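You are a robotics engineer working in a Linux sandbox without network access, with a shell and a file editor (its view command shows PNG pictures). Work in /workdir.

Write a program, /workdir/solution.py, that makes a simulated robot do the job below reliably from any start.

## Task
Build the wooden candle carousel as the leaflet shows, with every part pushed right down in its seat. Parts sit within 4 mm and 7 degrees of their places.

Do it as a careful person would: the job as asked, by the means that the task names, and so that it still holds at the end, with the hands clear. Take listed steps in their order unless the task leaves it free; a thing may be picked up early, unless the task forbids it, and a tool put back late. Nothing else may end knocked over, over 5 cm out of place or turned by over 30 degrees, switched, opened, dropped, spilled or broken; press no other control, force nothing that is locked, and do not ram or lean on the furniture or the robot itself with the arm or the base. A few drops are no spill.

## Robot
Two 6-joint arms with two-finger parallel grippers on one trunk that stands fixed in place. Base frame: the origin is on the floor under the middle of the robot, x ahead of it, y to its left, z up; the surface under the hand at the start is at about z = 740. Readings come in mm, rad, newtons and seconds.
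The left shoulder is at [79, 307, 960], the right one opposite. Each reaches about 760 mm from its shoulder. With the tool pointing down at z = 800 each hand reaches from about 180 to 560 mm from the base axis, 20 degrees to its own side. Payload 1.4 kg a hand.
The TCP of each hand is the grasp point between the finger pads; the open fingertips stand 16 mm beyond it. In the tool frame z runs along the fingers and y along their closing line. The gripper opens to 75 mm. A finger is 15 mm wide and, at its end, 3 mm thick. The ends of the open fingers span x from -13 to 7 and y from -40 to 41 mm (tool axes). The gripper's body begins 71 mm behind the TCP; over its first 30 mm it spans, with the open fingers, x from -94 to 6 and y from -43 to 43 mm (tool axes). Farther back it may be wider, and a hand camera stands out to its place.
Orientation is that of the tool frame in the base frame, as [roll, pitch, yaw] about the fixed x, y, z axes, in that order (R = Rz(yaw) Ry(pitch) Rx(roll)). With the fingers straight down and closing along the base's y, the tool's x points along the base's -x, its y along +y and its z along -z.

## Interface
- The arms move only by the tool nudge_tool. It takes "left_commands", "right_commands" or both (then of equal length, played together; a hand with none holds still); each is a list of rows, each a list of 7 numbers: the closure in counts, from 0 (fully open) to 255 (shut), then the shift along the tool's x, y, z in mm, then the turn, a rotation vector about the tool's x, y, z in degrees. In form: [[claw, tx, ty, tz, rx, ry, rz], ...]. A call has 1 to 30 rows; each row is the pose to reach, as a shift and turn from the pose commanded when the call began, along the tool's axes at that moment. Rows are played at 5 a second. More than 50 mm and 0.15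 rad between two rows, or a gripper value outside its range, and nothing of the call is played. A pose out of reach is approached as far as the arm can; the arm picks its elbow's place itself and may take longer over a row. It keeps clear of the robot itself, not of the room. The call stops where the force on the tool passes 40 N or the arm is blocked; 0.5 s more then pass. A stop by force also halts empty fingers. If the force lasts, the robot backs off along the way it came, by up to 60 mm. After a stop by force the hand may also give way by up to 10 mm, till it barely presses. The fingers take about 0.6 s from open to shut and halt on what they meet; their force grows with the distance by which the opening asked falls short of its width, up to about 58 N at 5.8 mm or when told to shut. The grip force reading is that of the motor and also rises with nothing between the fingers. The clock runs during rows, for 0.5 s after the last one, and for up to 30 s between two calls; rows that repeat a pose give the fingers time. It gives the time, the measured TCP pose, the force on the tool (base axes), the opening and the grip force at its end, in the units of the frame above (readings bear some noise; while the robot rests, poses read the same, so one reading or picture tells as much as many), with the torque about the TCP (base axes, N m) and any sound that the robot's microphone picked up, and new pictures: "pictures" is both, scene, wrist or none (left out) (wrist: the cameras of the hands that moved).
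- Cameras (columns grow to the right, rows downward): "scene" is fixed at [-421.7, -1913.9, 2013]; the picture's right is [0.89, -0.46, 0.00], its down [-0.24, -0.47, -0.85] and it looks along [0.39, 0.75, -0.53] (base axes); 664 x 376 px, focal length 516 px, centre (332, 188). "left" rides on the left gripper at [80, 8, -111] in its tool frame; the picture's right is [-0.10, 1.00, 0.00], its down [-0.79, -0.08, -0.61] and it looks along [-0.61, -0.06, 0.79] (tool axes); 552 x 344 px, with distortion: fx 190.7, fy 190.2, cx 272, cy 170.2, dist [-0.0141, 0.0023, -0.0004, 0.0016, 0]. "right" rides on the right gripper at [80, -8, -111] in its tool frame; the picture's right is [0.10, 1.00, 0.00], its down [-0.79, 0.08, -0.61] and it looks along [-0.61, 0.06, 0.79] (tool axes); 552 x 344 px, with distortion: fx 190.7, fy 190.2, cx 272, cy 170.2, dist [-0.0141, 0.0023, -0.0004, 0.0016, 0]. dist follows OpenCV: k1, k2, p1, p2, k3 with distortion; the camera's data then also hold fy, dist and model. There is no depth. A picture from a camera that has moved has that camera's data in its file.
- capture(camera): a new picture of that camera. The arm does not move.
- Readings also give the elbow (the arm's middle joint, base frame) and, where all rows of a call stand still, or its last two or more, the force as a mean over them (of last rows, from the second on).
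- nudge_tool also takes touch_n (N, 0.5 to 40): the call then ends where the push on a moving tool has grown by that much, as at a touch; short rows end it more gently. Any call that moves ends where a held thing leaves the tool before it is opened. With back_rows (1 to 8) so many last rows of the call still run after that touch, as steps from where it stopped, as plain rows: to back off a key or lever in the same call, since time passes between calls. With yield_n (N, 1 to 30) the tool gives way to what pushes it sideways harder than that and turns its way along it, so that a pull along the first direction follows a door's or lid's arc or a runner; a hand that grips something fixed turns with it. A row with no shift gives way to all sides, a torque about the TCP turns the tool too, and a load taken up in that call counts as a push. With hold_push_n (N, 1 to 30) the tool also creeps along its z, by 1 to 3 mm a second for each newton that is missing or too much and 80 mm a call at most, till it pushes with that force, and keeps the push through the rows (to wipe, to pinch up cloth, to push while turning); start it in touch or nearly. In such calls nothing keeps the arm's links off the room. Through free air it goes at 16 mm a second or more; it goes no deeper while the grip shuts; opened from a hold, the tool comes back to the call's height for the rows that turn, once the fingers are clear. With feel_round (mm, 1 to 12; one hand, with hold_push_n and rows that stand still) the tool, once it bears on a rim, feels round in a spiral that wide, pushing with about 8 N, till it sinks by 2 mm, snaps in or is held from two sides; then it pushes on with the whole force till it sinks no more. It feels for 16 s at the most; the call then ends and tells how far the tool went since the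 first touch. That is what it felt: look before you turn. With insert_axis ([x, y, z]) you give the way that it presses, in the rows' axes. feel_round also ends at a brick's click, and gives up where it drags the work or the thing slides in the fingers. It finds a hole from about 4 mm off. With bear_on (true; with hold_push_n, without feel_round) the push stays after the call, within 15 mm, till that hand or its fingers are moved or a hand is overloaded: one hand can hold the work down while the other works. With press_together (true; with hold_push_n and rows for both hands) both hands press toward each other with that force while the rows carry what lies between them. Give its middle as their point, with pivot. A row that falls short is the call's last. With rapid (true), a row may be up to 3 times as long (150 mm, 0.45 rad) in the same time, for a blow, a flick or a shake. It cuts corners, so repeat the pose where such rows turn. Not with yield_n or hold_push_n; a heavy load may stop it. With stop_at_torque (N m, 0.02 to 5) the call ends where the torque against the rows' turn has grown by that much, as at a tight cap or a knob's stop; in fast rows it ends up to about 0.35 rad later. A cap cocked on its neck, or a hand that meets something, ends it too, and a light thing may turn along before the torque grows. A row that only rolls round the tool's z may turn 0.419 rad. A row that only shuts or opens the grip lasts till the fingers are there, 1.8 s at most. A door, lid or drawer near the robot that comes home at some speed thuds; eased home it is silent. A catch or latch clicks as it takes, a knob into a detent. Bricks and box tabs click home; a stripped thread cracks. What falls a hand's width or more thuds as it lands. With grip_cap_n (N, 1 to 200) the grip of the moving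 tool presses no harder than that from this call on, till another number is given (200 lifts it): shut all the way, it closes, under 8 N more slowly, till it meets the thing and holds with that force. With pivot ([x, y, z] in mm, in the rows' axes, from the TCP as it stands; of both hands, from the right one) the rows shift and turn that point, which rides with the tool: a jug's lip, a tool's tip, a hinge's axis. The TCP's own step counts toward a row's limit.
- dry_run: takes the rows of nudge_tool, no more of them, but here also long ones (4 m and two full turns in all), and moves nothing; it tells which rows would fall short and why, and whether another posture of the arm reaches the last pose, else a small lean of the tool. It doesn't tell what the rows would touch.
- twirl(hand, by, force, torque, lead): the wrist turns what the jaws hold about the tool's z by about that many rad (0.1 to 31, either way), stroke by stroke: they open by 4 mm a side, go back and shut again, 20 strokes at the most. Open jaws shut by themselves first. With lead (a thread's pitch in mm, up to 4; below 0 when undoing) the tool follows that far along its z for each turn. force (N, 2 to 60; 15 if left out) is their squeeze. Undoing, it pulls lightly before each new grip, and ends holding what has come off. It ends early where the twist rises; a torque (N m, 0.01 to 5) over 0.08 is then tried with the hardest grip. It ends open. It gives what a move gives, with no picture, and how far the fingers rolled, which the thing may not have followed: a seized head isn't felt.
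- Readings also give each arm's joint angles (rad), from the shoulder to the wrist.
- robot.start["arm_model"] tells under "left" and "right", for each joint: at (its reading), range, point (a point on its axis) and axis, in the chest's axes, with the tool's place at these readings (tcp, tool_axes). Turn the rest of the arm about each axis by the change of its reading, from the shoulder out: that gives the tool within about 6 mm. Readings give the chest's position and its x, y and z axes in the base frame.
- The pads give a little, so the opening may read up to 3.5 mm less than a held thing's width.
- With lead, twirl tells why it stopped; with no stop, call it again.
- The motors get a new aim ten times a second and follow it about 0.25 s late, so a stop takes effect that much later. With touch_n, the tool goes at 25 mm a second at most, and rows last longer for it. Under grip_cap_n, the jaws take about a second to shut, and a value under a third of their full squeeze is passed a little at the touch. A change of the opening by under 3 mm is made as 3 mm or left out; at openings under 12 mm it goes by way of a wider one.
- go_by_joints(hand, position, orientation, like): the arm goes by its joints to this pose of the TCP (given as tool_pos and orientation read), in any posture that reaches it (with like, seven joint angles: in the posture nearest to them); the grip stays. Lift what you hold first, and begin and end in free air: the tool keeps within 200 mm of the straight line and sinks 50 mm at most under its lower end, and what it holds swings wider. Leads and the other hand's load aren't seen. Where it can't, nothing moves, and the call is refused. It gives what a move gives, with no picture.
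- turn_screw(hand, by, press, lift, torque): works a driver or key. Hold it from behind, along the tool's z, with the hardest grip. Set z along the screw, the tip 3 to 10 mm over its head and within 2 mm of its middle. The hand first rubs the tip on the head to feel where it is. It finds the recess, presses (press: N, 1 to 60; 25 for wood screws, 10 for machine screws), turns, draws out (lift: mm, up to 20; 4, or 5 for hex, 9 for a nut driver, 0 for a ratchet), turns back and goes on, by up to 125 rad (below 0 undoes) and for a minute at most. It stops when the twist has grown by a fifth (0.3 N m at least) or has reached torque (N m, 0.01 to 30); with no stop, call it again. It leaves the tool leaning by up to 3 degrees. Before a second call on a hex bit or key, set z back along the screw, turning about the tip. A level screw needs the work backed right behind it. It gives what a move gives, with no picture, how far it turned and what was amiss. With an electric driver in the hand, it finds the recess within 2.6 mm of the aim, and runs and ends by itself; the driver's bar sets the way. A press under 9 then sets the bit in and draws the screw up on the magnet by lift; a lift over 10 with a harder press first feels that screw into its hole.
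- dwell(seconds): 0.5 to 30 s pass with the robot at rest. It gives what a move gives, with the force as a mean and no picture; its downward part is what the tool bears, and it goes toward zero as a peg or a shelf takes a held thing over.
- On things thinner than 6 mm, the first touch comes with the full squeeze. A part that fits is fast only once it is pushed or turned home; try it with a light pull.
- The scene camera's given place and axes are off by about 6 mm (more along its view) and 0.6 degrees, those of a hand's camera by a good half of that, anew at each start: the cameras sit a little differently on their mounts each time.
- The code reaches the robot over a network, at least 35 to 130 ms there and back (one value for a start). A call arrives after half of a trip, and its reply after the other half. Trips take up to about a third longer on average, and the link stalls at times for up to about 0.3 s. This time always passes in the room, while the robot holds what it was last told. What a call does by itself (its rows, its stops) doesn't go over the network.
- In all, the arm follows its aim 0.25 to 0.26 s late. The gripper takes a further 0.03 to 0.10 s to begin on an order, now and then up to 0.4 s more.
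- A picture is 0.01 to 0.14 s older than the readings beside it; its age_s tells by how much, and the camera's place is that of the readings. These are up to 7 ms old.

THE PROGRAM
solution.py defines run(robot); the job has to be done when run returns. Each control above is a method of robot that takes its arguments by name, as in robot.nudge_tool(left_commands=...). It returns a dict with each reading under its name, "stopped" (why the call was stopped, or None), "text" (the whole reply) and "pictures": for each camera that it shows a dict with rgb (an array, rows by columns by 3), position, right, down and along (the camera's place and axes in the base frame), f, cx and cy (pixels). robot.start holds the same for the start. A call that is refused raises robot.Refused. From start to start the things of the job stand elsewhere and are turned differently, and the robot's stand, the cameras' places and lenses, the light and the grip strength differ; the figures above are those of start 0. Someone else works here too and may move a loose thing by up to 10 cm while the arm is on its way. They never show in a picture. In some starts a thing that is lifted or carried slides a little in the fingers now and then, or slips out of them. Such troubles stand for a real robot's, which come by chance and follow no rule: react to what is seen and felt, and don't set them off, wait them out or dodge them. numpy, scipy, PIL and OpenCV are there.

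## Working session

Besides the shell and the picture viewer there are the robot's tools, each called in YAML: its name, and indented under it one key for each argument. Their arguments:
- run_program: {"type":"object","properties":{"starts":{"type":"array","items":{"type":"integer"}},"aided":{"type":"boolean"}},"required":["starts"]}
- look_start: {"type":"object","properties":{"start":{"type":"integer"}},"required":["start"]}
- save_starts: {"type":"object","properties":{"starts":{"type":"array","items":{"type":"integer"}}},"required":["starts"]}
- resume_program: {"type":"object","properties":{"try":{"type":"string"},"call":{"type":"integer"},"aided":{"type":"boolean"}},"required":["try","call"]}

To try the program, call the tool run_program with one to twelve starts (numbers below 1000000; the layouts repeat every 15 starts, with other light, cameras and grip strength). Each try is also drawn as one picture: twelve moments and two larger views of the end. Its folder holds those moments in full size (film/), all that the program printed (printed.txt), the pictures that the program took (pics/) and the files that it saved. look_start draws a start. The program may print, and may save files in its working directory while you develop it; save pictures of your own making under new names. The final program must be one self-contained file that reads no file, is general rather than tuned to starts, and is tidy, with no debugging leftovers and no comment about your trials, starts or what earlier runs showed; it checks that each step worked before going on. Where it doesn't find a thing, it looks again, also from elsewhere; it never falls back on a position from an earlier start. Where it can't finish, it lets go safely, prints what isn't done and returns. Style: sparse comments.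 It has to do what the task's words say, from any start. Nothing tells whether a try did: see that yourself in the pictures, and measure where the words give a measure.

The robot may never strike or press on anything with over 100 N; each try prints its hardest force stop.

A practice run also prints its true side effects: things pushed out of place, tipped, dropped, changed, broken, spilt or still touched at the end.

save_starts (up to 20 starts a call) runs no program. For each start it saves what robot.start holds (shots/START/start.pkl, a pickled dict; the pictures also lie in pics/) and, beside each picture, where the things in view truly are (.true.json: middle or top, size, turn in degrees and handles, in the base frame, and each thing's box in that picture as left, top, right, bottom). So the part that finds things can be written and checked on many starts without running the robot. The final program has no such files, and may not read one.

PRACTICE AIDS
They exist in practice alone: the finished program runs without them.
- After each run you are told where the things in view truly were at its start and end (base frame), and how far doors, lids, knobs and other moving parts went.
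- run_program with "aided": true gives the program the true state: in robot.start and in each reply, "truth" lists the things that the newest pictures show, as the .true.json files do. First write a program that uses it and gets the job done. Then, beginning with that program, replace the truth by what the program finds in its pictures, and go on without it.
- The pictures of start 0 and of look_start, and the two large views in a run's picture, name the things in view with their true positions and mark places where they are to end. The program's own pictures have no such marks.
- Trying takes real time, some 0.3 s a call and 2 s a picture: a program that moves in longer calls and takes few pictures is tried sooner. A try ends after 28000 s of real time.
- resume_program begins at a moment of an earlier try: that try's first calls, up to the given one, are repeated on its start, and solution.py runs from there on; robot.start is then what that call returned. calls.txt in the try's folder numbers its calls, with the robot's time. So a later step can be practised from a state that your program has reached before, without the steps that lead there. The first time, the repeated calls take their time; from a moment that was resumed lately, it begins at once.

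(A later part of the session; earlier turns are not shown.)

```bash
cd /workdir && cat src/10_arm.py src/12_motion.py src/40_world.py
```

```text
# ---------------------------------------------------------------- arm

JOINTS = [0, 1, 3, 4, 5, 6]
# Errors of an arm: joint zeros, sag per N m, play by last motion, play by load, the arm's mounting,
# link lengths, the camera's mounting, its lens, and what is left over in the present posture.
ZERO, SAG, PLAY, LOAD, STAND, LINK, MOUNT, LENS, REST = (
    slice(a, b) for a, b in itertools.pairwise((0, 6, 12, 18, 24, 30, 33, 39, 42, 48)))
ERRORS = 48
ERROR_MEAN = np.zeros(ERRORS)
ERROR_MEAN[SAG] = 0, 7e-4, 4e-4, 5e-3, 6e-3, 5e-3
ERROR_MEAN[PLAY] = 2.7e-3, 6e-4, 1e-4, 1e-4, 1.2e-3, 8e-4
ERROR_MEAN[LOAD] = 0, 5e-4, 0, 1e-3, 1e-3, 1e-3
ERROR_SPREAD = np.r_[0.015, 0.012, 0.012, 0.04, 0.04, 0.04, 1e-6, 2e-4, 5e-4, 2e-3, 3e-3, 2e-3, [4e-4] * 6,
                     1e-6, 1e-3, 1e-6, [1e-3] * 3, 4, 4, 4, 0.012, 0.012, 1e-6, [2e-3] * 3,
                     [2.5] * 3, [0.004] * 3, 0.006, 0.6, 0.6, [0.3] * 3, [1.2e-3] * 3]


class Chain:
    """Kinematics of one arm, with the errors between its motors and its hand."""

    def __init__(self, start, side):
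        model, chest = start["arm_model"][side], np.array(start["chest position"])
        self.side, self.sign = side, 1 if side == "left" else -1
        self.at = np.array(model["at"])[JOINTS]
        self.low, self.high = np.array(model["range"])[JOINTS].T
        self.points = np.array(model["point"])[JOINTS] + chest
        self.axes = unit(np.array(model["axis"])[JOINTS])
        self.tool = pose(np.array(model["tcp"]) + chest,
                         Rotation.from_matrix(np.array(model["tool_axes"]).T).as_matrix())
        roll = self.tool[:3, 2]
        wrist = self.points[5] + roll * ((self.points[4] - self.points[5]) @ roll)
        self.wrist = apply(inv(self.tool), wrist)
        self.reach0 = norm((self.points[1] - self.points[0])[:2])
        self.links = norm(np.diff([*self.points[1:4], wrist], axis=0))
        self.plain0 = self.plain_angles(self.tool)[0]
        self.sense = np.sign(np.diag(self.plain_angles(self.fk(self.at + 0.01 * np.eye(6)))[0] - self.plain0))
        along = unit([-0.6095, -0.0600 * self.sign, 0.7906])
        right = unit(np.cross([-0.7868, -0.0770 * self.sign, -0.6123], along))
        self.mount0 = pose([80, 8.2 * self.sign, -111], np.array([right, np.cross(along, right), along]).T)
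        self.error, self.cast = ERROR_MEAN.copy(), np.ones(3)

    def frames(self, q):
        q = np.asarray(q, float)
        R = rotation((q - self.at)[..., None] * self.axes)
        steps = pose(self.points - (R @ self.points[..., None])[..., 0], R)
        for j in range(1, 6):
            steps[..., j, :, :] = steps[..., j - 1, :, :] @ steps[..., j, :, :]
        points = (steps[..., :3, :3] @ self.points[..., None])[..., 0] + steps[..., :3, 3]
        axes = (steps[..., :3, :3] @ self.axes[..., None])[..., 0]
        return points, axes, steps[..., 5, :, :] @ self.tool

    def fk(self, q):
        return self.frames(q)[2]

    def jacobian(self, q, point=None):
        points, axes, T = self.frames(q)
        return np.c_[np.cross(axes, (T[:3, 3] if point is None else point) - points), axes].T

    def plain_angles(self, T):
        w = apply(T, self.wrist) - [*self.points[0, :2], self.points[1, 2]]
        azimuth = np.arctan2(w[..., 1], w[..., 0])
        R = rotation(np.multiply.outer(-azimuth, UP)) @ T[..., :3, :3]
        pitch = np.arctan2(R[..., 0, 2], -R[..., 2, 2])
        a, b, c = self.links
        r = np.hypot(w[..., 0], w[..., 1]) - self.reach0 - c * np.sin(pitch)
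        z = w[..., 2] + c * np.cos(pitch)
        bend = (r * r + z * z - a * a - b * b) / (2 * a * b)
        elbow = np.arccos(np.clip(bend, -1, 1))
        upper = np.arctan2(z, r) + np.arctan2(b * np.sin(elbow), a + b * np.cos(elbow))
        angles = [azimuth, upper, elbow, pitch - upper + elbow, np.arcsin(np.clip(R[..., 1, 2], -1, 1)),
                  np.arctan2(R[..., 1, 0], R[..., 1, 1])]
        return np.stack(angles, -1), bend

    def ik(self, T):
        """Joint angles, and the least room (rad) that they leave to a limit; below 0 is out of reach."""
        angles, bend = self.plain_angles(T)
        q = self.at + self.sense * (angles - self.plain0)
        room = np.minimum(q - self.low, self.high - q).min(-1)
        straightest = 0.4 + abs(self.error[ZERO][3])
        return q, np.minimum(room, 0.5 * (angles[..., 2] - straightest) - np.maximum(bend - 1, 0))

    def weight_torque(self, q):
        P, axes, T = self.frames(q)
        masses = [(P[..., 1, :] + P[..., 2, :]) / 2, (P[..., 2, :] + P[..., 3, :]) / 2,
                  (P[..., 3, :] + P[..., 4, :]) / 2, P[..., 5, :], apply(T, [-35.0, 0, -100])]
        torque = 0
        for k, (centre, kg) in enumerate(zip(masses, (1.3, 1.0, 0.45, 0.4, 0.8))):
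            moment = (np.cross(centre[..., None, :] - P, -UP) * axes).sum(-1)
            torque = torque + 9.81e-3 * kg * moment * (np.arange(6) <= k + 1)
        return torque

    def hand(self, q, play=0, error=None, load=0):
        """Where the tool truly is at these motor angles."""
        e = self.error if error is None else error
        torque = self.weight_torque(q) + load
        P, _, T = self.frames(q + e[..., ZERO] + e[..., SAG] * torque + e[..., PLAY] * play
                              + e[..., LOAD] * np.tanh(torque / 0.1))
        T = shifted(T, (np.diff(P[..., 1:5, :], axis=-2) * e[..., LINK, None]).sum(-2))
        stand = pose(self.points[0])
        return moved(moved(stand, e[..., STAND]) @ inv(stand) @ T, e[..., REST])

    def mount(self, error=None):
        return moved(self.mount0, (self.error if error is None else error)[..., MOUNT])

    def solve(self, T, rounds=1):
        """Motor angles that truly bring the tool to T, and their room."""
        q, room = self.ik(T)
        for _ in range(rounds):
            q, room = self.ik(T @ inv(self.hand(q)) @ self.fk(q))
        return q, room

    def error_jacobian(self, q, play, camera):
        e = self.error + np.r_[np.zeros((1, ERRORS)), 1e-5 * np.eye(ERRORS)]
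        T = self.hand(q, play, e) @ (self.mount(e) if camera else np.eye(4))
        return offset(T[1:], T[0]).T / 1e-5

    def motor_angles(self, reading):
        """Joint readings, refined by the finer reading of the tool's place."""
        q = np.array(reading[self.side + "_joint angles"])[JOINTS]
        T = pose(reading[self.side + "_tool_pos"],
                 Rotation.from_euler("xyz", reading[self.side + "_orientation"]).as_matrix())
        w = np.r_[[1 / 0.08] * 3, [1 / 4e-4] * 3]
        J = self.jacobian(q) * w[:, None]
        return q + np.linalg.solve(J.T @ J + np.eye(6) / 4e-4 ** 2, J.T @ (w * offset(T, self.fk(q))))


# The joints are springs with friction: N mm per rad, and how far they trail their aim, bare and for each N m.
STIFFNESS = np.array([80, 80, 80, 10, 10, 10]) * 1e3
DRAG = np.array([4.2, 4.6, 4, 9, 6.5, 6.2]) * 1e-3
DRAG_BY_LOAD = np.array([0, 1.35, 0.8, 1.5, 0, 0]) * 1e-3
STEP_SPREAD = np.array([1.5, 3.5, 3.5, 3.3, 2.3, 3]) * 1e-3
OPEN = 75.0


class Stopped(Exception):
    pass


class Arm(Chain):
    """Moves one arm by its joints."""

    def __init__(self, robot, side):
        super().__init__(robot.start, side)
        self.robot, self.other, self.claw = robot, None, 0
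        self.q = self.aim = self.motor_angles(robot.start)
        self.play, self.bias, self.load = np.zeros(6), np.zeros(6), np.zeros(6)
        self.read(robot.start)

    @property
    def place(self):
        return self.hand(self.q, self.play, load=self.load)

    def drag(self, q):
        return DRAG + DRAG_BY_LOAD * abs(self.weight_torque(q))

    def read(self, reply):
        q = self.motor_angles(reply)
        if abs(q - self.q).max() > 8e-4:
            lag, band = q - self.aim - self.bias, 1.5 * self.drag(q)
            self.q, self.play = q, np.tanh(lag / 0.002)
            self.load = (lag - np.clip(lag, -band, band)) * STIFFNESS / 1000
        self.opening, self.reply = reply[self.side + "_grip_width"], reply

    def send(self, aims, claws=None, **options):
        claws = np.broadcast_to(self.claw if claws is None else claws, len(aims))
        steps = [self.path(pair, 44) for pair in itertools.pairwise([self.aim, *aims])]
        aims, claws = np.concatenate(steps), np.repeat(claws, [len(s) for s in steps])
        for k in range(0, len(aims), 30):
            T = inv(self.fk(self.aim)) @ self.fk(aims[k:k + 30])
            rows = np.c_[claws[k:k + 30], T[:, :3, 3], rotvec(T[:, :3, :3]) / DEG]
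            try:
                reply = self.robot.nudge_tool(**{self.side + "_commands": rows.tolist()}, **options)
            except self.robot.Refused as refusal:
                raise Stopped(str(refusal)) from refusal
            self.aim, self.claw = aims[k:k + 30][-1], claws[k:k + 30][-1]
            self.read(reply)
            self.other.read(reply)
            if reply["stopped"]:
                self.aim = self.q
                raise Stopped(reply["stopped"])

    def lead(self, Q):
        """Aims that make the joints follow Q in spite of their friction."""
        at, sense, aims = self.q, np.zeros(6), []
        for q, drag in zip(Q, self.drag(np.array(Q))):
            go = abs(q - at) > 1.5e-3
            at, sense = np.where(go, q, at), np.where(go, np.sign(q - at), sense)
            aims.append(q + sense * drag - self.bias)
        return np.array(aims), sense

    def follow(self, Q, push=None, claws=None, **options):
        """Goes along motor angles, a row each. push is the force (N) on a point that each row adds."""
        aims, sense = self.lead(Q)
        if push is not None:
            extra = np.array([self.jacobian(q, p)[:3].T @ f / STIFFNESS for q, p, f in zip(Q, *push)])
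            aims = aims + extra * next((s for s in (1, 0.8, 0.6, 0.4, 0.2) if self.allows(aims + s * extra)), 0)
        self.send(aims, claws, **options)
        return sense

    def allows(self, Q):
        T = self.fk(Q)
        return self.ik(T)[1].min() > 0.003 - 0.1 * (Q[:, 2].min() < 0.6) and CHEST.distance(apply(T, BODY_TIPS)).min() > 2

    def path(self, corners, step):
        """Rows through these motor angles."""
        rows = []
        for a, b in itertools.pairwise(corners):
            T = self.fk(np.linspace(a, b, 21))
            d = offset(T[1:], T[:-1])
            count = int(20 * max(norm(d[:, :3]).max() / step, norm(d[:, 3:]).max() / min(0.13, step / 300))) + 1
            rows += list(np.linspace(a, b, count + 1)[1:])
        return rows

    def line(self, T, step):
        """Motor angles along the straight way to T."""
        start = self.place
        d = offset(T, start)
        count = int(max(norm(d[:3]) / step, norm(d[3:]) / min(0.1, step / 100))) + 1
        Q, slack = self.solve(moved(start, np.linspace(0, 1, count + 1)[1:, None] * d), 2)
        if slack.min() < -0.01:
            raise Stopped("out of reach")
        return list(Q)

    def move(self, Q):
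        """Goes through free air, and learns from where it ends how the joints lie off their aims."""
        start = self.q
        sense = self.follow([*Q, Q[-1]])
        miss = self.q - Q[-1]
        if abs(miss).max() > 0.1:
            raise Stopped("the arm fell short")
        if abs(miss).max() > 0.024:
            #D note("  resync", self.side, miss / DEG, self.q / DEG)
            self.sync()
            self.follow([Q[-1]] * 3)
        else:
            sure = (abs(Q[-1] - start) > 0.02) & (sense == np.sign(Q[-1] - start))
            self.bias = np.clip(self.bias + sure * (0.25 * np.clip(miss, -0.01, 0.01) - 0.1 * self.bias), -0.009, 0.009)

    def step(self, change):
        """Moves some joints a little, while friction holds the others."""
        self.send([self.q + change + np.sign(change) * self.drag(self.q) - self.bias] * 2)

    def home_in(self, point, target, height, tolerance):
        """Brings a point of the tool to where the shoulder alone would lower it, by about height, onto target."""
        for _ in range(9):
            p = apply(self.place, point)
            J = self.jacobian(self.q, p)[:3]
            level = (J - np.outer(J[:, 1], J[2] / J[2, 1]))[:2].T
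            levers = norm(level) + 1e-6
            pairs = [list(pair) for pair in itertools.combinations((0, 2, 3, 4), 2)]
            joints = [1] + min(pairs, key=lambda k: (STEP_SPREAD[k] * levers[k] + 40 / levers[k]).sum()
                               / (abs(np.linalg.det(unit(level[k]))) + 1e-6))
            change = np.zeros(6)
            change[joints] = np.linalg.solve(J[:, joints], target - p)
            miss, sink = change * levers, -change[1] * J[2, 1]
            change[abs(miss) < tolerance] = 0
            if height and sink < 0.35 * height:
                change[:] = 0
            if abs(sink - height) > 1.2 + 0.3 * height:
                change[1] = (height - sink) / J[2, 1]
            if not change.any():
                break
            self.step(change)
        #D note("    home_in", _, miss, sink)

    def lower(self, point, height, rows):
        """Brings a point of the tool to this height by the shoulder alone, so that friction holds the other joints."""
        p = apply(self.place, point)
        change = (height - p[2]) / self.jacobian(self.q, p)[2, 1]
        turns = np.r_[np.arange(rows) + 1, rows] / rows * change + np.sign(change) * self.drag(self.q)[1]
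        self.send(self.q - self.bias + np.outer(turns, np.eye(6)[1]))

    def feel_down(self, point, heights):
        """Lowers a point of the tool to these heights until the other joints give way. Tells whether they have."""
        start = self.q
        for height in heights:
            self.lower(point, height, 2)
            if norm(self.jacobian(self.q, apply(self.place, point))[:3] @ ((self.q - start) * [1, 0, 1, 1, 1, 1])) > 0.3:
                return True
        return False

    def relax(self):
        self.send([self.q - self.bias] * 2)

    def sync(self):
        """Makes the robot's aim the pose that the arm is in."""
        q, T = self.q, self.fk(self.q)
        with contextlib.suppress(self.robot.Refused):
            self.read(self.robot.go_by_joints(hand=self.side, position=T[:3, 3].tolist(),
                                              orientation=Rotation.from_matrix(T[:3, :3]).as_euler("xyz").tolist()))
            self.aim, self.bias, self.load = q, np.zeros(6), np.zeros(6)

    def grip(self, opening, force=None, rows=1):
        claw = 255 * (1 - np.clip(opening, 0, OPEN) / OPEN)
        self.send([self.aim] * rows, claw, **({} if force is None else {"grip_cap_n": force}))

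    def view(self):
        picture = self.robot.capture(camera=self.side)["pictures"][self.side]
        return View(picture, self, self.q, self.play, self.opening)

# ---------------------------------------------------------------- what is where

ON_TABLE = np.array([4, 4, 0.3, 0.002, 0.002, 0.08])
LEAST_SEEN = 0.22
PICTURE_AGE = np.array([0.05] * 3 + [3e-4] * 3 + [1e-4, 0.03, 0.03])


def carried(by):
    """The twist of a point that lies at this offset from the origin of a twisted body."""
    return np.block([[np.eye(3), -skew(by)], [np.zeros((3, 3)), np.eye(3)]])


class Thing:
    """A part and its place in its holder: the table (None), a hand or another thing."""

    def __init__(self, part, local, holder, first):
        self.part, self.local, self.holder, self.columns = part, local, holder, slice(first, first + 6)
        self.seat, self.width, self.least, self.studied = None, None, LEAST_SEEN, False
        self.failures = self.retries = self.releases = 0

    @property
    def place(self):
        return self.local if self.holder is None else self.holder.place @ self.local

    @property
    def body(self):
        return self.part, self.place

    @property
    def middle(self):
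        return apply(self.place, self.part.middle)

    @property
    def lies(self):
        return abs(self.place[2, 2]) < 0.9

    @property
    def holders(self):
        return self.holder.holders + [self.holder] if isinstance(self.holder, Thing) else []

    def rides_on(self, other):
        return self is other or other in self.holders


class World:
    """A Kalman filter over both arms' errors and the places of all things."""

    def __init__(self, arms, covariance):
        self.arms, self.P, self.things = arms, covariance, []
        self.postures = [arm.q for arm in arms]
        self.clutter, self.span = np.zeros((0, 3)), (-300, 300)

    def add(self, part, place):
        self.things.append(Thing(part, place, None, len(self.P)))
        self.P = np.pad(self.P, (0, 6))
        return self.things[-1]

    def all(self, part):
        return [t for t in self.things if t.part is part]

    def bodies(self, but=()):
        return [t.body for t in self.things if t not in but]

    def loosen(self, thing, spread, about=None):
        """Lets the thing have shifted and turned by so much, along its holder's axes."""
        A = carried(np.zeros(3) if about is None else -thing.local[:3, :3] @ about) * spread
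        self.P[thing.columns, thing.columns] += A @ A.T

    def put(self, thing, local, spread, holder=None):
        thing.local, thing.holder = local, holder
        self.P[thing.columns], self.P[:, thing.columns] = 0, 0
        self.loosen(thing, spread)

    def refresh(self):
        """What was left over of an arm's errors fades as its posture changes."""
        for k, arm in enumerate(self.arms):
            change = norm(arm.q - self.postures[k])
            if change > 0.002:
                kept, rows = 0.92 * np.exp(-(change / 0.4) ** 2), np.arange(REST.start, REST.stop) + k * ERRORS
                arm.error[REST] *= kept
                self.P[rows] *= kept
                self.P[:, rows] *= kept
                self.P[rows, rows] += (1 - kept ** 2) * ERROR_SPREAD[REST] ** 2
                self.postures[k] = arm.q

    def jacobian(self, node):
        J = np.zeros((6, len(self.P)))
        if isinstance(node, Thing):
            outer = np.eye(4) if node.holder is None else node.holder.place
            J = carried(outer[:3, :3] @ node.local[:3, 3]) @ self.jacobian(node.holder)
            J[:, node.columns] += np.kron(np.eye(2), outer[:3, :3])
        elif node is not None:
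            J[:, self.arms.index(node) * ERRORS + np.arange(ERRORS)] = node.error_jacobian(node.q, node.play, False)
        return J

    def relative(self, thing, holder):
        """The thing's place in the holder's frame, and its Jacobian."""
        outer = np.eye(4) if holder is None else holder.place
        J = self.jacobian(thing) - carried(thing.place[:3, 3] - outer[:3, 3]) @ self.jacobian(holder)
        return inv(outer) @ thing.place, np.kron(np.eye(2), outer[:3, :3].T) @ J

    def doubt(self, thing, holder=None, at=np.zeros(3)):
        """Standard deviations of a point of the thing and of its turn, in the holder's frame."""
        self.refresh()
        local, J = self.relative(thing, holder)
        J = carried(local[:3, :3] @ at) @ J
        return np.sqrt(np.maximum(np.diag(J @ self.P @ J.T), 0))

    def hand_over(self, thing, holder):
        self.refresh()
        thing.local, J = self.relative(thing, holder)
        thing.holder = holder
        self.P[thing.columns] = J @ self.P
        self.P[:, thing.columns] = self.P @ J.T

    def update(self, M, H, g, noise=0):
        """Takes in normal equations about M times the state."""
        PM = self.P @ M.T
        gain = np.linalg.solve((np.eye(len(M)) + H @ (M @ PM + noise)).T, PM.T).T
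        step = gain @ g
        self.P -= gain @ H @ PM.T
        self.P = (self.P + self.P.T) / 2
        for k, arm in enumerate(self.arms):
            arm.error += step[k * ERRORS:(k + 1) * ERRORS]
        for thing in self.things:
            thing.local = moved(thing.local, step[thing.columns])

    def pin(self, thing, holder, local, spread):
        """Takes in that the thing lies at this place in the holder's frame."""
        self.refresh()
        now, J = self.relative(thing, holder)
        weights = np.asarray(spread, float) ** -2
        self.update(J, np.diag(weights), weights * offset(local, now))

    def ground(self, thing):
        """Takes in that a loose thing lies neither in the table nor in the air."""
        for _ in range(3):
            P = apply(thing.place, thing.part.corners)
            foot = P[P[:, 2].argmin()]
            if foot[2] > TABLE - 2 and is_supported(*thing.body, self.bodies([thing])):
                return
            self.update(carried(foot - thing.place[:3, 3])[2:3] @ self.jacobian(thing), np.eye(1), TABLE - foot[2:])

    def fit(self, things, views, guesses=None):
        """Fits things to views without taking the result in."""
        self.refresh()
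        rows, noise = [self.jacobian(t) for t in things], np.zeros((6 * len(things) + 9 * len(views),) * 2)
        for j, view in enumerate(views):
            current = norm(view.q - view.chain.q) < 0.002
            if current:
                view.rest = view.chain.error[REST].copy()
            view.update()
            J, k = view.jacobian(), slice(6 * len(things) + 9 * j, 6 * len(things) + 9 * j + 9)
            noise[k, k] = np.diag(PICTURE_AGE ** 2)
            if not current:
                noise[k, k] += (J[:, REST] * ERROR_SPREAD[REST] ** 2) @ J[:, REST].T
                J[:, REST] = 0
            first = self.arms.index(view.chain) * ERRORS
            rows.append(np.pad(J, ((0, 0), (first, len(self.P) - first - ERRORS))))
        M, expected = np.concatenate(rows), [t.place for t in things]
        places, H, g, seen = align([t.part for t in things], expected, guesses or expected, views,
                                   self.bodies(things), M @ self.P @ M.T + noise)
        return places, seen, (M, H, g, noise)
```

```bash
cd /workdir && cat src/64_move.py src/66_look.py
```

```text
# ---------------------------------------------------------------- moving about

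VANTAGES = (55, 45), (20, 65), (80, 15), (0, 45), (45, 0), (15, 15), (0, 0)


class Trouble(Exception):
    """Something isn't as planned, and the step has to be planned anew."""


class Mover:
    """Moves one arm at a time between the things."""

    def __init__(self, arms, world):
        self.arms, self.world = arms, world

    def held(self, arm):
        return next((t for t in self.world.things if t.holder is arm), None)

    def has_lost(self, arm):
        thing = self.held(arm)
        return thing is not None and arm.opening < max(0.5 * thing.width - 1, 1)

    def rooms(self, but=()):
        return [Room(self.world, arm, but) for arm in self.arms]

    def room(self, arm):
        return Room(self.world, arm, spacing=5, postures=[arm.other.q])

    def go(self, arm, q):
        room, held = self.room(arm), self.held(arm)
        if room.gaps(q[None], arm.opening, held)[0] < -2:
            raise Trouble("something is in the way")
        way = room.way(arm.q, q, arm.opening, held, 24) or room.way(arm.q, q, arm.opening, held, 10)
        if way is None:
            raise Trouble("no free way")
        arm.move(arm.path(way, 32))

    def park(self, arm):
        if not is_parked(arm):
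            self.go(arm, parked(arm))

    def travel(self, arm, T):
        q, slack = arm.solve(T, 2)
        if slack < 0.003:
            raise Trouble("out of reach")
        try:
            self.park(arm.other)
        except Trouble:
            self.park(arm)
            self.park(arm.other)
        self.go(arm, q)

    def vantage(self, arm, T, opening):
        """A free pose behind and above T."""
        poses = np.array([[shifted(T @ pose([0, 0, -back * t]), UP * up * t) for t in (1, 0.6, 0.3)] for back, up in VANTAGES])
        Q, slack = arm.solve(poses)
        room, held = Room(self.world, arm, spacing=5), self.held(arm)
        gaps = np.minimum(room.gaps(Q[:, 0], arm.opening, held), 8 + room.gaps(Q.reshape(-1, 6), opening, held).reshape(-1, 3).min(1))
        return poses[np.argmax(np.minimum(gaps, 15) - 99 * (slack[:, 0] < 0.05)), 0]

    def viewpoint(self, arm, point, bearing, floor):
        """A free pose, no lower than floor, from which the hand's camera sees the point past the fingers."""
        n = 8000
        heading = np.arctan2(*(point - arm.points[0])[1::-1]) + bearing + RANDOM.normal(0, 0.3, n)
        slope, distance = RANDOM.uniform(0.5, 1.4, n), RANDOM.uniform(170, 480, n)
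        T = (aimed(heading + RANDOM.normal(0, 0.35, n), RANDOM.uniform(-0.4, 1.1, n))
             @ turn(EX, RANDOM.normal(0, 0.3, n)) @ turn(UP, RANDOM.normal(0, 0.4, n)))
        ray = np.c_[np.cos(heading) * np.cos(slope), np.sin(heading) * np.cos(slope), -np.sin(slope)]
        T[:, :3, 3] = point - ray * distance[:, None] - T[:, :3, :3] @ arm.mount()[:3, 3]
        x, y, z = apply(inv(T @ arm.mount()), point).T
        Q, slack = arm.solve(T)
        good = (abs(x) < 0.7 * z) & (abs(y + 0.38 * z) < 0.14 * z) & (slack > 0.12) & (T[:, 2, 3] > floor) & (T[:, 2, 3] < 1150)
        k = cheapest(np.where(good, distance / 100 + 2 * abs(slope - 1), np.inf), 40, 0.1)
        k = k[Room(self.world, arm, spacing=5).gaps(Q[k], arm.opening, self.held(arm)) > 20] if len(k) else k
        return T[k[0]] if len(k) else None

    def post_lookout(self, worker, poses, sights, screens):
        """Brings the other hand's camera to where it sees these points from the side, while the worker is in these poses."""
        arm, point, n = worker.other, sights.mean(0), 12000
        heading = np.arctan2(*(point - arm.points[0])[1::-1]) + RANDOM.uniform(-1.3, 1.3, n)
        slope, distance = RANDOM.uniform(0.2, 1, n), RANDOM.uniform(170, 480, n)
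        rays = aimed(heading, np.pi / 2 - slope)
        in_picture = turn(EY, RANDOM.normal(0, 0.3, n)) @ turn(EX, RANDOM.uniform(-0.62, -0.2, n))
        T = pose(point - rays[:, :3, 2] * distance[:, None]) @ rays @ turn(UP, RANDOM.normal(np.pi / 2, 0.7, n)) @ in_picture
        x, y, z = np.moveaxis(apply(inv(T), sights), -1, 0)
        across = unit((point - (poses[0] @ worker.mount())[:3, 3]) * [1, 1, 0])
        cost = distance / 70 + 2 * abs(slope - 0.6) + 5 * (np.c_[np.cos(heading), np.sin(heading)] @ across[:2]) ** 2
        cost += 4 * ((abs(x) > 1.1 * z) | (y < -0.8 * z) | (y > -0.1 * z)).mean(1)
        eyes, T = T[:, :3, 3], T @ inv(arm.mount())
        Q, slack = arm.ik(T)
        cost += penalty(slack, 0.1, 0.2) + np.where((T[:, 2, 3] < 1170) & (T[:, 0, 3] > 190), 0, np.inf)
        room, free = Room(self.world, arm, spacing=5, postures=[worker.q, *worker.solve(poses)[0]]), []
        for k in np.array_split(cheapest(cost, 4000, 0.8), 10):
            if len(free) < 30 and len(k):
                k = k[room.links(Q[k]) > 15]
                Q[k], slack = arm.solve(T[k])
                cost[k] += penalty(room.gaps(Q[k], arm.opening), 15, 28) + penalty(slack, 0.05, 0.1)
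                free += list(k[np.isfinite(cost[k])])
        screens = screens + hand_bodies(poses[0], worker.opening)
        free = sorted(sorted(free, key=cost.take)[:50], key=lambda k: cost[k] + 8 * hides(screens, eyes[k], sights, 2).mean())
        #D note("  lookout", np.isfinite(cost).sum(), len(free), *[f"c{cost[k]:.1f} hid {hides(screens, eyes[k], sights, 2).mean():.1f} d{distance[k]:.0f} el{slope[k] / DEG:.0f} az{wrap(heading[k] - np.arctan2(*across[1::-1])) / DEG:.0f}" for k in free[:1]])
        for k in free[:4]:
            with contextlib.suppress(Trouble):
                return self.go(arm, Q[k])

    def get_clear(self, arm):
        """Draws what the hand holds out of any seat, then moves the hand a little, the way that leaves it most room."""
        room, held = self.room(arm), self.held(arm)
        if held:
            Q, slack = arm.solve(shifted(arm.place, np.outer(np.arange(0, 180, 6), UP)), 2)
            free = (room.load(held.part, arm.hand(Q) @ held.local) > 0.5).argmax()
            if free and slack[:free + 1].min() > 0:
                arm.move(list(Q[1:free + 1]))
        if room.gaps(arm.q[None], arm.opening, held)[0] < (5 if held else 12):
            back = -arm.place[:3, 2]
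            ways = [arm.solve(shifted(arm.place, np.outer([4, 10, 20, 35], d))) for d in (UP, unit(UP + back), back)]
            merit = [room.gaps(Q, arm.opening, held).clip(max=12).sum() - 999 * (slack.min() < 0.01) for Q, slack in ways]
            if max(merit) > -500:
                arm.move(list(ways[np.argmax(merit)][0]))


# ---------------------------------------------------------------- keeping things in sight

IN_HAND = np.array([2.5, 0.5, 2.5, 0.05, 0.15, 0.05])
SWAY = {HUB: (3, 3, 1, 0.025, 0.025, 0.08), TURNTABLE: (0.8, 0.8, 0.7, 0.02, 0.02, 0.08), CROSSBAR: (3, 3, 0.5, 0.01, 0.01, 0.02),
        SPINDLE: (0, 0, 0, 0.012, 0.012, 0), PILLAR: (0, 0, 0, 0.015, 0.015, 0), VANE: (0.5, 0.5, 0.5, 0.02, 0.02, 0.04)}
CLEARLY_SEEN = {VANE: 0.48, CROSSBAR: 0.48, HUB: 0.45}


def sway(thing):
    """How far a thing may shift and turn unnoticed in its holder, and about which of its points."""
    part = thing.part
    if isinstance(thing.holder, Arm):
        return IN_HAND, inv(thing.local)[:3, 3]
    if thing.holder is None:
        return (np.array([4, 4, 2.5, 0.15, 0.15, 0.07]) if part is VANE else leeway(part) * [1, 1, 1, 1, 1, part.turns or thing.lies]), part.middle
    return np.array(SWAY.get(part, (0.5, 0.5, 0.5, 0.02, 0.02, 0))), None


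def is_between_pads(thing):
    pads = np.array([(x, 0, z) for x in (-10, -3, 4) for z in range(-16, 17, 4)])
    return thing.part.distance(apply(inv(thing.local), pads)).min() < 1


class Watcher(Mover):
    """Keeps the world in step with the pictures."""

    def rate(self, views, things):
        """The share of the things' edges that the views bear out, how many they show, and the fit."""
        _, seen, fit = self.world.fit(things, views)
        return agreement(seen.reshape(1, -1, 2))[0] * EASE.get(things[0].part, 1), seen[..., 0].sum(), fit

    def track(self, views, thing, spread, about, starts):
        """Searches about these places in its holder for one that suits the thing and its riders better."""
        world, arm = self.world, views[-1].chain
        group = [thing] + [t for t in world.things if t.holder is thing and thing.part not in WHEELS][:6]
        best = self.rate(views, group)[0] + 0.03, thing.local, world.P.copy()
        world.loosen(thing, spread, about)
        for start in starts:
            thing.local = start
            J = np.kron(np.eye(2), arm.place[:3, :3]) @ world.relative(thing, arm)[1]
            doubt = J @ world.P @ J.T + np.diag(PICTURE_AGE[:6] ** 2)
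            T = search([t.body for t in group], views, world.bodies(group), doubt, solids=None if thing.holder else [])
            leap, far = offset(T, thing.place), ramp(norm(apply(T, thing.part.middle) - thing.middle), 6, 25)
            thing.local = start @ inv(thing.place) @ T
            score = self.rate(views, group)[0]
            if score > 0.2 + 0.25 * far and (not isinstance(thing.holder, Arm) or is_between_pads(thing)):
                merit = score - min(0.002 * leap @ np.linalg.solve(doubt, leap), 0.1)
                best = max(best, (merit, thing.local, world.P), key=lambda b: b[0])
        _, thing.local, world.P = best

    def follow_turn(self, views, wheel):
        """Finds how far the turntable or the hub has turned, by its holes and its riders. Tells whether it has."""
        group = [t for t in self.world.things if t.rides_on(wheel)]
        others, best = self.world.bodies(group), (0, 0)
        for middle in 0.26 * np.array([0, 1, -1, 2, -2, 3, -3, 4, -4]):
            T, angles = wheel.place @ turn(UP, middle), middle + np.linspace(-0.12, 0.12, 13)
            placed = [(t.part, T @ inv(wheel.place) @ t.place) for t in group]
            outlines = [Outline(view, *body, others + placed[:k] + placed[k + 1:], 1.5 if group[k] is wheel else 4, group[k] is wheel)
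                        for view in views for k, body in enumerate(placed)]
            count = sum(len(o.P) for o in outlines)
            merit = likeness([o for o in outlines if len(o.P)], T, wheel.place @ turn(UP, angles), 0.7) * count / (count + 10)
            merit -= 0.1 * abs(angles) + 0.06 * ramp(abs(angles), 0.02, 0.1)
            best = max(best, (merit.max() * (not middle or merit.max() > 0.3), angles[merit.argmax()]))
            if best[0] > 0.55:
                break
        #D if abs(best[1]) > 0.05: note("    turned", wheel.part.name, best[1] / DEG, best[0])
        if abs(best[1]) > 0.03:
            wheel.local = wheel.local @ turn(UP, best[1])
            self.world.loosen(wheel, [0.3, 0.3, 0.3, 0.005, 0.005, 0.05])
            return True

    def see(self, views, things):
        """Takes in the views. Gives, for each thing in sight, the share of its edges that they bear out."""
        scores = {}
        for thing in sorted(things, key=lambda t: (len(t.holders), -t.part.radius)):
            spread, about = sway(thing)
            restless = thing.seat is not None and thing.part in (*WHEELS, SPINDLE, CROSSBAR, PILLAR)
            self.world.loosen(thing, spread * (0.3 if restless else 0.1), about)
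            score, shown, fit = self.rate(views, [thing])
            if shown < 25 or any(scores.get(h, 1) < h.least for h in thing.holders):
                continue
            held = isinstance(thing.holder, Arm)
            for wider, limit in ((1, 1 if held else 0.5 + 0.15 * restless), (3, 0.4 * (held or restless) + 0.3 * (thing.holder is None))):
                if score < limit:
                    self.track(views, thing, spread * wider, about, [thing.local])
                    score, shown, fit = self.rate(views, [thing])
            if score > 0.25:
                self.world.update(*fit)
                if thing.holder is None:
                    self.world.ground(thing)
                if restless and thing.part in WHEELS and self.follow_turn(views, thing):
                    score, shown, fit = self.rate(views, [thing])
                    self.world.update(*fit)
            if score > 0.25 or shown > 40:
                scores[thing] = score
        #D self.seen(views, scores)
        return scores

    def check(self, arm, point, focus=None):
        """Looks at all things about the point, and finds again what isn't there."""
        if self.has_lost(arm):
            raise Trouble("the thing has left the hand")
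        things = [t for t in self.world.things if norm((t.middle - point)[:2]) < t.part.radius + 90 or t is focus or t.holder is arm]
        views, posture = [arm.view()], [a.q for a in self.arms]
        scores = self.see(views, things)
        strict = CLEARLY_SEEN.get(focus and focus.part, 0.3) * bool(focus and focus.holder is None) / LEAST_SEEN
        lost = [t for t in scores if scores[t] < t.least * max(strict * (t is focus), 1)]
        gone = False
        for thing in lost:
            if not isinstance(thing.holder, Arm) and thing in self.world.things:
                thing.least *= 0.6
                gone |= self.look_for(thing, list(views), [t for t in lost if t.holder is None])
        if gone or any(norm(a.q - q) > 0.01 for a, q in zip(self.arms, posture)):
            raise Trouble("a thing had to be looked for")
        return scores

    def view_of(self, point, k, floor):
        """A picture of the point from one of several sides."""
        arms = sorted(self.arms, key=lambda arm: norm(arm.points[0] - point))
        for arm in arms[::-1] if k % 3 == 0 else arms:
            T = self.viewpoint(arm, point, 0.6 * (-1) ** k, floor)
            if T is not None:
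                with contextlib.suppress(Trouble):
                    self.travel(arm, T)
                    return arm.view()
        return self.arms[k % 2].view()

    def study(self, thing):
        """Looks at a loose thing from two sides."""
        thing.studied = True
        views = [self.view_of(thing.middle, k, TABLE + 110) for k in (1, 2)]
        self.track(views, thing, 1.5 * sway(thing)[0], sway(thing)[1], [thing.local] * 2)
        if self.see(views, [thing]).get(thing, 1) < 0.4:
            self.look_for(thing, views)

    def look_for(self, thing, views, unsure=(), reach=130, fallen=False):
        """Finds a thing that isn't where it was thought to be, or else forgets it. Tells whether it had moved."""
        world, part, centre = self.world, thing.part, thing.middle
        group = [t for t in world.things if t.rides_on(thing)]
        floor = max(apply(t.place, t.part.corners)[:, 2].max() for t in group) + 50
        shown = []
        #D note("look for", part.name, centre)
        for k, enough in enumerate((0.58, 0.52, 0.45, 0.38)):
            if k:
                views.append(self.view_of(centre, k, max(floor, TABLE + 110)))
                scores = {} if fallen else self.see(views[-1:], thing.holders + [thing])
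                for holder in thing.holders:
                    if scores.get(holder, 1) < holder.least:
                        return self.look_for(holder, views, unsure)
                shown += [scores[t] for t in scores if t is thing]
                if scores.get(thing, 0) > enough - 0.15 * bool(thing.holder):
                    return False
            if views and (thing.holder is None or k > 1):
                known = world.bodies(group + list(unsure))
                relief = Relief(views, centre[:2] - reach - part.radius, centre[:2] + reach + part.radius)
                for body in known:
                    relief.erase(*body)
                for T, score in find(relief, part, 1, known, centre, reach):
                    #D note("  found", k, round(score, 2), apply(T, part.middle))
                    if score > enough:
                        if len(group) > 1 and T[:3, 0] @ thing.place[:3, 0] < 0:
                            T = T @ turn(UP, np.pi)
                        self.lay(thing, T)
                        self.see(views[-1:], group)
                        return True
        if thing.seat is not None and max(shown, default=1) > 0.17:
            return False
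        #D note("  forgotten")
        world.things = [t for t in world.things if t not in group]
        return True

    def lay(self, thing, T):
        """Takes in that the thing lies here."""
        world, k = self.world, seat_at(thing.part, T, self.world.bodies())
        thing.seat, thing.holder, thing.local, thing.least = None, None, T, LEAST_SEEN
        world.put(thing, T, sway(thing)[0] * [1, 1, 0.6, 0.5, 0.5, 1])
        if k is not None:
            holder, step = world.things[k], STEP_OF[thing.part]
            world.put(thing, inv(holder.place) @ T, SEATED * [1, 1, 1, 1, 1, bool(thing.part.turns)], holder)
            if holder.part is step.holder:
                thing.seat = int(np.argmin([norm((seat - thing.local)[:3, 3]) for seat in step.seats]))
        if len(world.clutter):
            near = cKDTree(apply(T, coarse(thing.part, 4))[:, :2]).query(world.clutter[:, :2], distance_upper_bound=15)[0] < 15
            world.clutter = world.clutter[~near | (world.clutter[:, 2] > TABLE + 45)]

    def take_stock(self, views):
        """Adds the parts of the kit that aren't yet known, and all else on the table as clutter."""
        world = self.world
        for part, T, _ in find_kit(views, world.bodies(), {p: count - len(world.all(p)) for p, count in KIT.items()}):
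            self.lay(world.add(part, T), T)
        world.clutter = find_clutter(views, world.bodies())
        across = [t.middle[1] for t in world.things] + list(world.span)
        world.span = max(min(across), -620), min(max(across), 620)

    def search_table(self):
        """Looks over the whole table once more, from other places."""
        views = []
        for arm in self.arms:
            poses = moved(survey_poses(arm), RANDOM.normal(size=(len(SURVEY), 6)) * [20, 20, 5, 0.05, 0.05, 0.15])
            Q, slack = arm.solve(poses)
            for T in poses[(slack > 0.05) & (Room(self.world, arm, spacing=5).gaps(Q, arm.opening, self.held(arm)) > 15)]:
                with contextlib.suppress(Trouble):
                    self.travel(arm, T)
                    views.append(arm.view())
        for thing in self.world.things[::-1]:
            if thing.holder is None and examine(*thing.body, views, self.world.bodies([thing]), leeway(thing.part))[1] < 0.25:
                self.world.things = [t for t in self.world.things if not t.rides_on(thing)]
        self.take_stock(views)
```

```bash
cd /workdir && cat src/70_handle.py
```

```text
# ---------------------------------------------------------------- handling

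GRIP = {TREE: 30, VANE: 50}
SHUT_TIPS = np.array([(x, y, 16) for x in (-4, 5.5) for y in (-2, 2)])


def squared(thing, opening):
    """The thing's place in the hand once the pads have turned it to lie flat between them."""
    R, part, centre = thing.local[:3, :3], thing.part, inv(thing.local)[:3, 3]
    if part is VANE and centre[0] > 35 or part is HUB:
        return thing.local
    if part.turns in (1, 2) and part is not BASE:
        face = R[:, 2] if (10.4 < opening < 13.5 if part is VANE else opening < 18) else R[:, 1]
        before, after = face, EY * np.sign(face[1])
    else:
        before, after = R[:, 2], unit(R[:, 2] * [1, 0, 1])
    return turn(unit(np.cross(before, after)), np.arccos(np.clip(before @ after, -1, 1))) @ thing.local


class Handler(Watcher):
    """Takes things, sets them down and turns them."""

    def approach(self, arm, T, point, focus=None, opening=None):
        """Goes near T, and looks whether all is still as it was."""
        self.travel(arm, self.vantage(arm, T, arm.opening if opening is None else opening))
        if opening is not None and abs(opening - arm.opening) > 1:
            arm.grip(opening)
        self.check(arm, point, focus)

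    def grasp(self, plan, thing, force, rise=0):
        """Closes the fingers on the thing."""
        arm, planned, opening = plan.arm, thing.place, opening_for(plan.width)
        #D note("grasp", thing.part.name, show(plan, thing))
        for near in (False, True):
            if near:
                self.travel(arm, thing.place @ plan.grasp @ BACK)
                self.check(arm, thing.middle, thing)
            else:
                self.approach(arm, planned @ plan.grasp @ BACK, thing.middle, thing, opening)
            T = thing.place @ plan.grasp
            if (norm(offset(thing.place, planned) * [1, 1, 1, 50, 50, 50]) > 15
                    or crowding(Room(self.world, arm, [thing]), T[None], np.array([opening - 1]), rise, 2)[0] == np.inf):
                raise Trouble("the grasp doesn't suit")
        for depth, step in ((-7, 12), (0, 3)):
            arm.move(arm.line(T @ pose([0, 0, depth]), step))
            arm.home_in(ORIGIN, apply(T, [0, 0, depth]), 0, 0.7)
        #D note("  at grasp", offset(inv(thing.place) @ arm.place, plan.grasp) * [1, 1, 1, 57, 57, 57])
        arm.grip(0, force, 6)
        #D note("  width", arm.opening, "of", round(plan.width, 1))
        if arm.opening < 0.5 * plan.width - 1.5 or arm.opening > plan.width + 7:
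            self.let_go(arm, opening)
            if thing.holder is None:
                self.study(thing)
            else:
                self.world.loosen(thing, *sway(thing))
            raise Trouble("the fingers missed")

    def let_go(self, arm, opening):
        arm.relax()
        arm.grip(opening, None, 2)
        arm.move(arm.line(arm.place @ BACK, 10))

    def take(self, plan, thing, rise=RISE):
        """Takes the thing, lifts it and sees how it lies in the hand."""
        arm, world = plan.arm, self.world
        self.grasp(plan, thing, GRIP.get(thing.part, 43), rise)
        world.hand_over(thing, arm)
        thing.seat, thing.width = None, arm.opening
        as_it_lay = shifted(thing.local, -EY * apply(thing.local, plan.grasp[:3, 3])[1])
        thing.local = as_it_lay
        thing.local = squared(thing, arm.opening)
        askew = norm(offset(thing.local, as_it_lay)[3:])
        world.loosen(thing, [1, 0.3, 1, 0.04, 0.04, 0.04] + askew * np.array([3, 0, 3, 0.1, 0.3, 0.1]), plan.grasp[:3, 3])
        if rise:
            arm.move(arm.line(shifted(arm.place, UP * rise), 10))
        views = [arm.view()]
        if askew > 0.1:
            self.track(views, thing, *sway(thing), [thing.local, as_it_lay])
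        score = self.see(views, [thing]).get(thing, 1)
        #D note("  in hand", offset(inv(thing.local), plan.grasp) * [1, 1, 1, 57, 57, 57], arm.opening)
        if score < 0.25 or arm.opening < thing.width - 5:
            raise Trouble("the thing isn't in the hand as it should be")

    def goal_costs(self, arm, thing, goals, step=None, least=0.035):
        """What it costs to bring the thing, as it lies in the hand, to each of the goals."""
        cost = stretch(arm, goals @ inv(thing.local), least)
        k = np.nonzero(np.isfinite(cost))[0]
        cost[k] += arrival(Room(self.world, arm), step, goals[k], inv(thing.local), np.full(len(k), thing.width), 3)
        return cost

    def set_down(self, arm, thing, wish=None):
        """Sets the thing on a free spot of the table, if it can on the one that the plan wishes."""
        let_go, lying, cost = free_spots(Room(self.world, arm), thing, 2500)
        cost += norm((let_go - (wish.goal if wish else thing.place))[:, :2, 3]) / 80
        if wish:
            let_go, lying, cost = np.r_[[wish.goal], let_go], np.r_[[wish.lying], lying], np.r_[-4, cost]
        cost += self.goal_costs(arm, thing, let_go)
        if not np.isfinite(cost).any():
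            raise Trouble("no place to set it down")
        let_go, lying = let_go[cost.argmin()], lying[cost.argmin()]
        #D note("set down", thing.part.name, let_go[:3, 3], round(cost.min(), 1))
        self.approach(arm, shifted(let_go, UP * 25) @ inv(thing.local), let_go[:3, 3])
        self.travel(arm, shifted(let_go, UP * 25) @ inv(thing.local))
        T = let_go @ inv(thing.local)
        T = shifted(T, UP * max(0, 1 - Room.fingertips(T[None], opening_for(thing.width))[0]))
        arm.move(arm.line(shifted(T, UP * 5), 8))
        arm.lower(ORIGIN, T[2, 3] - 0.5, 3)
        self.lay(thing, shifted(lying, (thing.place - let_go)[:3, 3] * [1, 1, 0]))
        self.let_go(arm, opening_for(thing.width))
        self.check(arm, thing.middle, thing)

    def spin(self, wheel, handle, angle):
        """Turns the turntable or the hub, by as much of the angle as one swing allows."""
        grasps, riders = Grasps(handle.part), [t for t in self.world.things if t.rides_on(wheel)]
        for swing in np.clip(angle, -1.3, 1.3) * np.array([1, 0.6, 0.3]):
            best, stages = Plan(), handle.place @ turn(UP, swing * np.array([0.33, 0.67, 1]))
            for room, bare in zip(self.rooms([handle]), self.rooms([handle] + riders)):
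                k, cost = grasps.at(room, handle.place, False, 0)
                cost += np.where((abs(grasps.poses[k, 2, 1]) < 0.01) & (grasps.width[k] < 20), 0, np.inf)
                cost += stretch(room.arm, stages[:, None] @ grasps.poses[k], 0.05).max(0)
                some = cheapest(cost, 100)
                k, cost = k[some], cost[some]
                cost += np.max([crowding(bare, T @ grasps.poses[k], opening_for(grasps.width[k]), 0) for T in stages], 0)
                if len(k) and cost.min() < best.cost:
                    best = Plan(room.arm, grasps, k[cost.argmin()], stages[-1], 0, cost.min())
            if best.arm:
                break
        else:
            raise Trouble("no way to turn it")
        arm, before = best.arm, wheel.local
        self.grasp(best, handle, 15)
        turns = turn(UP, np.linspace(0, swing, int(abs(swing) / 0.08) + 2)[1:])
        axis, start = pose(apply(handle.place, [0, 0, best.grasp[2, 3]])), arm.place
        try:
            arm.move(list(arm.solve(axis @ turns @ inv(axis) @ start, 2)[0]))
        except Stopped:
            arm.sync()
        wheel.local = before @ turn(UP, offset(arm.place, start)[5])
        self.let_go(arm, opening_for(best.width))
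        self.world.loosen(wheel, [0, 0, 0, 0, 0, 0.1])
        self.see([arm.view()], self.world.all(BASE) + self.world.all(SPINDLE) + riders)
        #D note("  spun", round(swing / DEG), offset(wheel.local, before) * [1, 1, 1, 57, 57, 57])

    def strain(self, P):
        """How hard it is for each arm to work at these places."""
        return np.array([(np.maximum(norm(P[..., :2] - arm.points[0, :2]) - 430, 0) / 85) ** 2 for arm in self.arms])

    def draw_near(self, base):
        """Slides the bare base by its bearing to where both arms can work on it well."""
        rooms, start, n = self.rooms([base]), base.place[:3, 3], 4000
        ends = np.c_[RANDOM.uniform(325, 520, n), RANDOM.uniform(-250, 250, n), np.full(n, start[2])]
        bends = start + (ends - start) * RANDOM.uniform(0, 1, (n, 1)) + RANDOM.normal(0, 40, (n, 3)) * [1, 1, 0]
        tracks = np.concatenate([np.linspace(0 * ends + start, bends, 12), np.linspace(bends, ends, 12)])
        gaps = cKDTree(floor_plan(rooms[0])).query(tracks)[0] - BASE.radius
        cost = self.strain(ends).sum(0) + penalty(gaps[-1], 12, 50) + norm(np.diff(tracks, axis=0)).sum(0) / 300
        cost += penalty(gaps.min(0) - min(gaps[0, 0], 12), -2, 0) + np.where(tracks[..., 0].min(0) < 300, np.inf, 0)
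        k = cheapest(np.where(cost < self.strain(start).sum() - 0.3, cost, np.inf), 20, 0)
        plan = carry_plan(rooms, base, shifted(base.place, ends[k] - start), cost[k] * 3) if len(k) else Plan()
        #D note("base", show(plan, base), cost[k[:1]], self.strain(start))
        if not plan.arm:
            return
        arm, k = plan.arm, k[plan.index]
        self.grasp(plan, base, 45)
        self.world.hand_over(base, arm)
        base.width, grip = arm.opening, shifted(arm.place, -start)
        try:
            for corner in (start + UP * 8, bends[k] + UP * 8, ends[k] + UP * 8, ends[k]):
                arm.move(arm.line(shifted(grip, corner), 10))
        finally:
            self.lay(base, pose([*base.place[:2, 3], start[2]]) @ turn(UP, np.arctan2(*base.place[1::-1, 0])))
            self.let_go(arm, opening_for(plan.width))
        self.check(arm, base.middle, base)

    def drag_plan(self, thing):
        """The best way to draw a low thing to a handier place with a fingertip: cost, arm, tool pose, tip and shift."""
        part, place, n = thing.part, thing.place, 3000
        P = apply(place, coarse(part, 2.5))
        gaps = part.distance(apply(inv(place), P[:, None] + [(3.5, 0, -1.2), (-3.5, 0, -1.2), (0, 3.5, -1.2), (0, -3.5, -1.2), (0, 0, 4)]))
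        P = P[(gaps[:, :4].max(1) < 0) & (gaps[:, 4] > 3.3) & (P[:, 2] < TABLE + 22)]
        best = np.inf, None
        if not len(P):
            return best
        P, rooms = P[RANDOM.integers(len(P), size=n)], self.rooms([thing])
        shifts = turn(UP, np.sort(RANDOM.uniform(0, 2 * np.pi, n)))[:, :3, 0] * RANDOM.uniform(30, 140, (n, 1))
        gaps = np.array([least_gap(part, shifted(place, shifts * t), floor_plan(rooms[0])) for t in np.linspace(0, 1, 7)])
        hardship = [self.strain(thing.middle + shifts * t).min(0) + (FAR - gaps[-t]) / 10 for t in (0, 1)]
        cost = hardship[1] + abs(np.cross(P - thing.middle, unit(shifts))[:, 2]) / 15 + norm(shifts) / 100
        cost[(hardship[1] > hardship[0] - 0.5) | (gaps[1:].min(0) < np.minimum(gaps[0] - 1, 5))] = np.inf
        cost[(thing.middle + shifts)[:, 0] < 260] = np.inf
        for room, full in zip(rooms, self.rooms()):
            k = np.repeat(cheapest(cost, 300), 20)
            heading = np.arctan2(*(thing.middle - room.arm.points[0])[1::-1]) + RANDOM.normal(0, 0.4, len(k))
            T = aimed(heading, RANDOM.uniform(0.2, 1.05, len(k))) @ turn(UP, RANDOM.uniform(-2, 2, len(k)))
            tips = SHUT_TIPS[(T[:, 2, :3] @ SHUT_TIPS.T).argmin(1)]
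            T = shifted(T @ pose(-tips), P[k])
            total = cost[k] + stretch(room.arm, T, 0.08) + stretch(room.arm, shifted(T, shifts[k]), 0.08)
            some = cheapest(total, 300)
            k, T, tips, total, shut = k[some], T[some], tips[some], total[some], np.zeros(len(some))
            total += tightness(full, shifted(T, UP * 8), shut, 0)
            total += np.max([crowding(room, shifted(T, shifts[k] * t), shut, 25) for t in (0, 0.33, 0.67, 1)], 0)
            if len(k) and total.min() < best[0]:
                j = total.argmin()
                best = total[j], room.arm, T[j], tips[j], shifts[k[j]]
        return best

    def drag(self, thing, arm, T, tip, shift):
        planned, above = thing.place, pose(UP * 25)
        #D note("drag", thing.part.name, arm.side, thing.middle, shift, "tilt", np.arccos(-T[2, 2]) / DEG)
        self.approach(arm, above @ T, thing.middle, thing, 0)
        self.travel(arm, above @ T)
        self.check(arm, thing.middle, thing)
        if norm(thing.middle - apply(planned, thing.part.middle)) > 12:
            raise Trouble("the thing has moved")
        T = shifted(T, apply(thing.place @ inv(planned) @ T, tip) - apply(T, tip))
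        arm.move(arm.line(shifted(T, UP * 5), 8))
        arm.home_in(tip, apply(T, tip), 4, 0.8)
        poses = shifted(T, np.r_[[UP * 2, ORIGIN], np.linspace(ORIGIN, shift, int(norm(shift) / 8) + 2), [shift]])
        forces = [ORIGIN, ORIGIN, -4 * UP] + [1.6 * unit(shift) - 4 * UP] * (len(poses) - 3)
        arm.follow(arm.solve(poses, 2)[0], (apply(poses, tip), forces))
        self.lay(thing, shifted(thing.place, (apply(arm.place, tip) - apply(T, tip)) * [1, 1, 0]))
        arm.relax()
        arm.move(arm.line(above @ arm.place, 10))
        self.get_clear(arm)
        arm.grip(45)
        self.study(thing)
```

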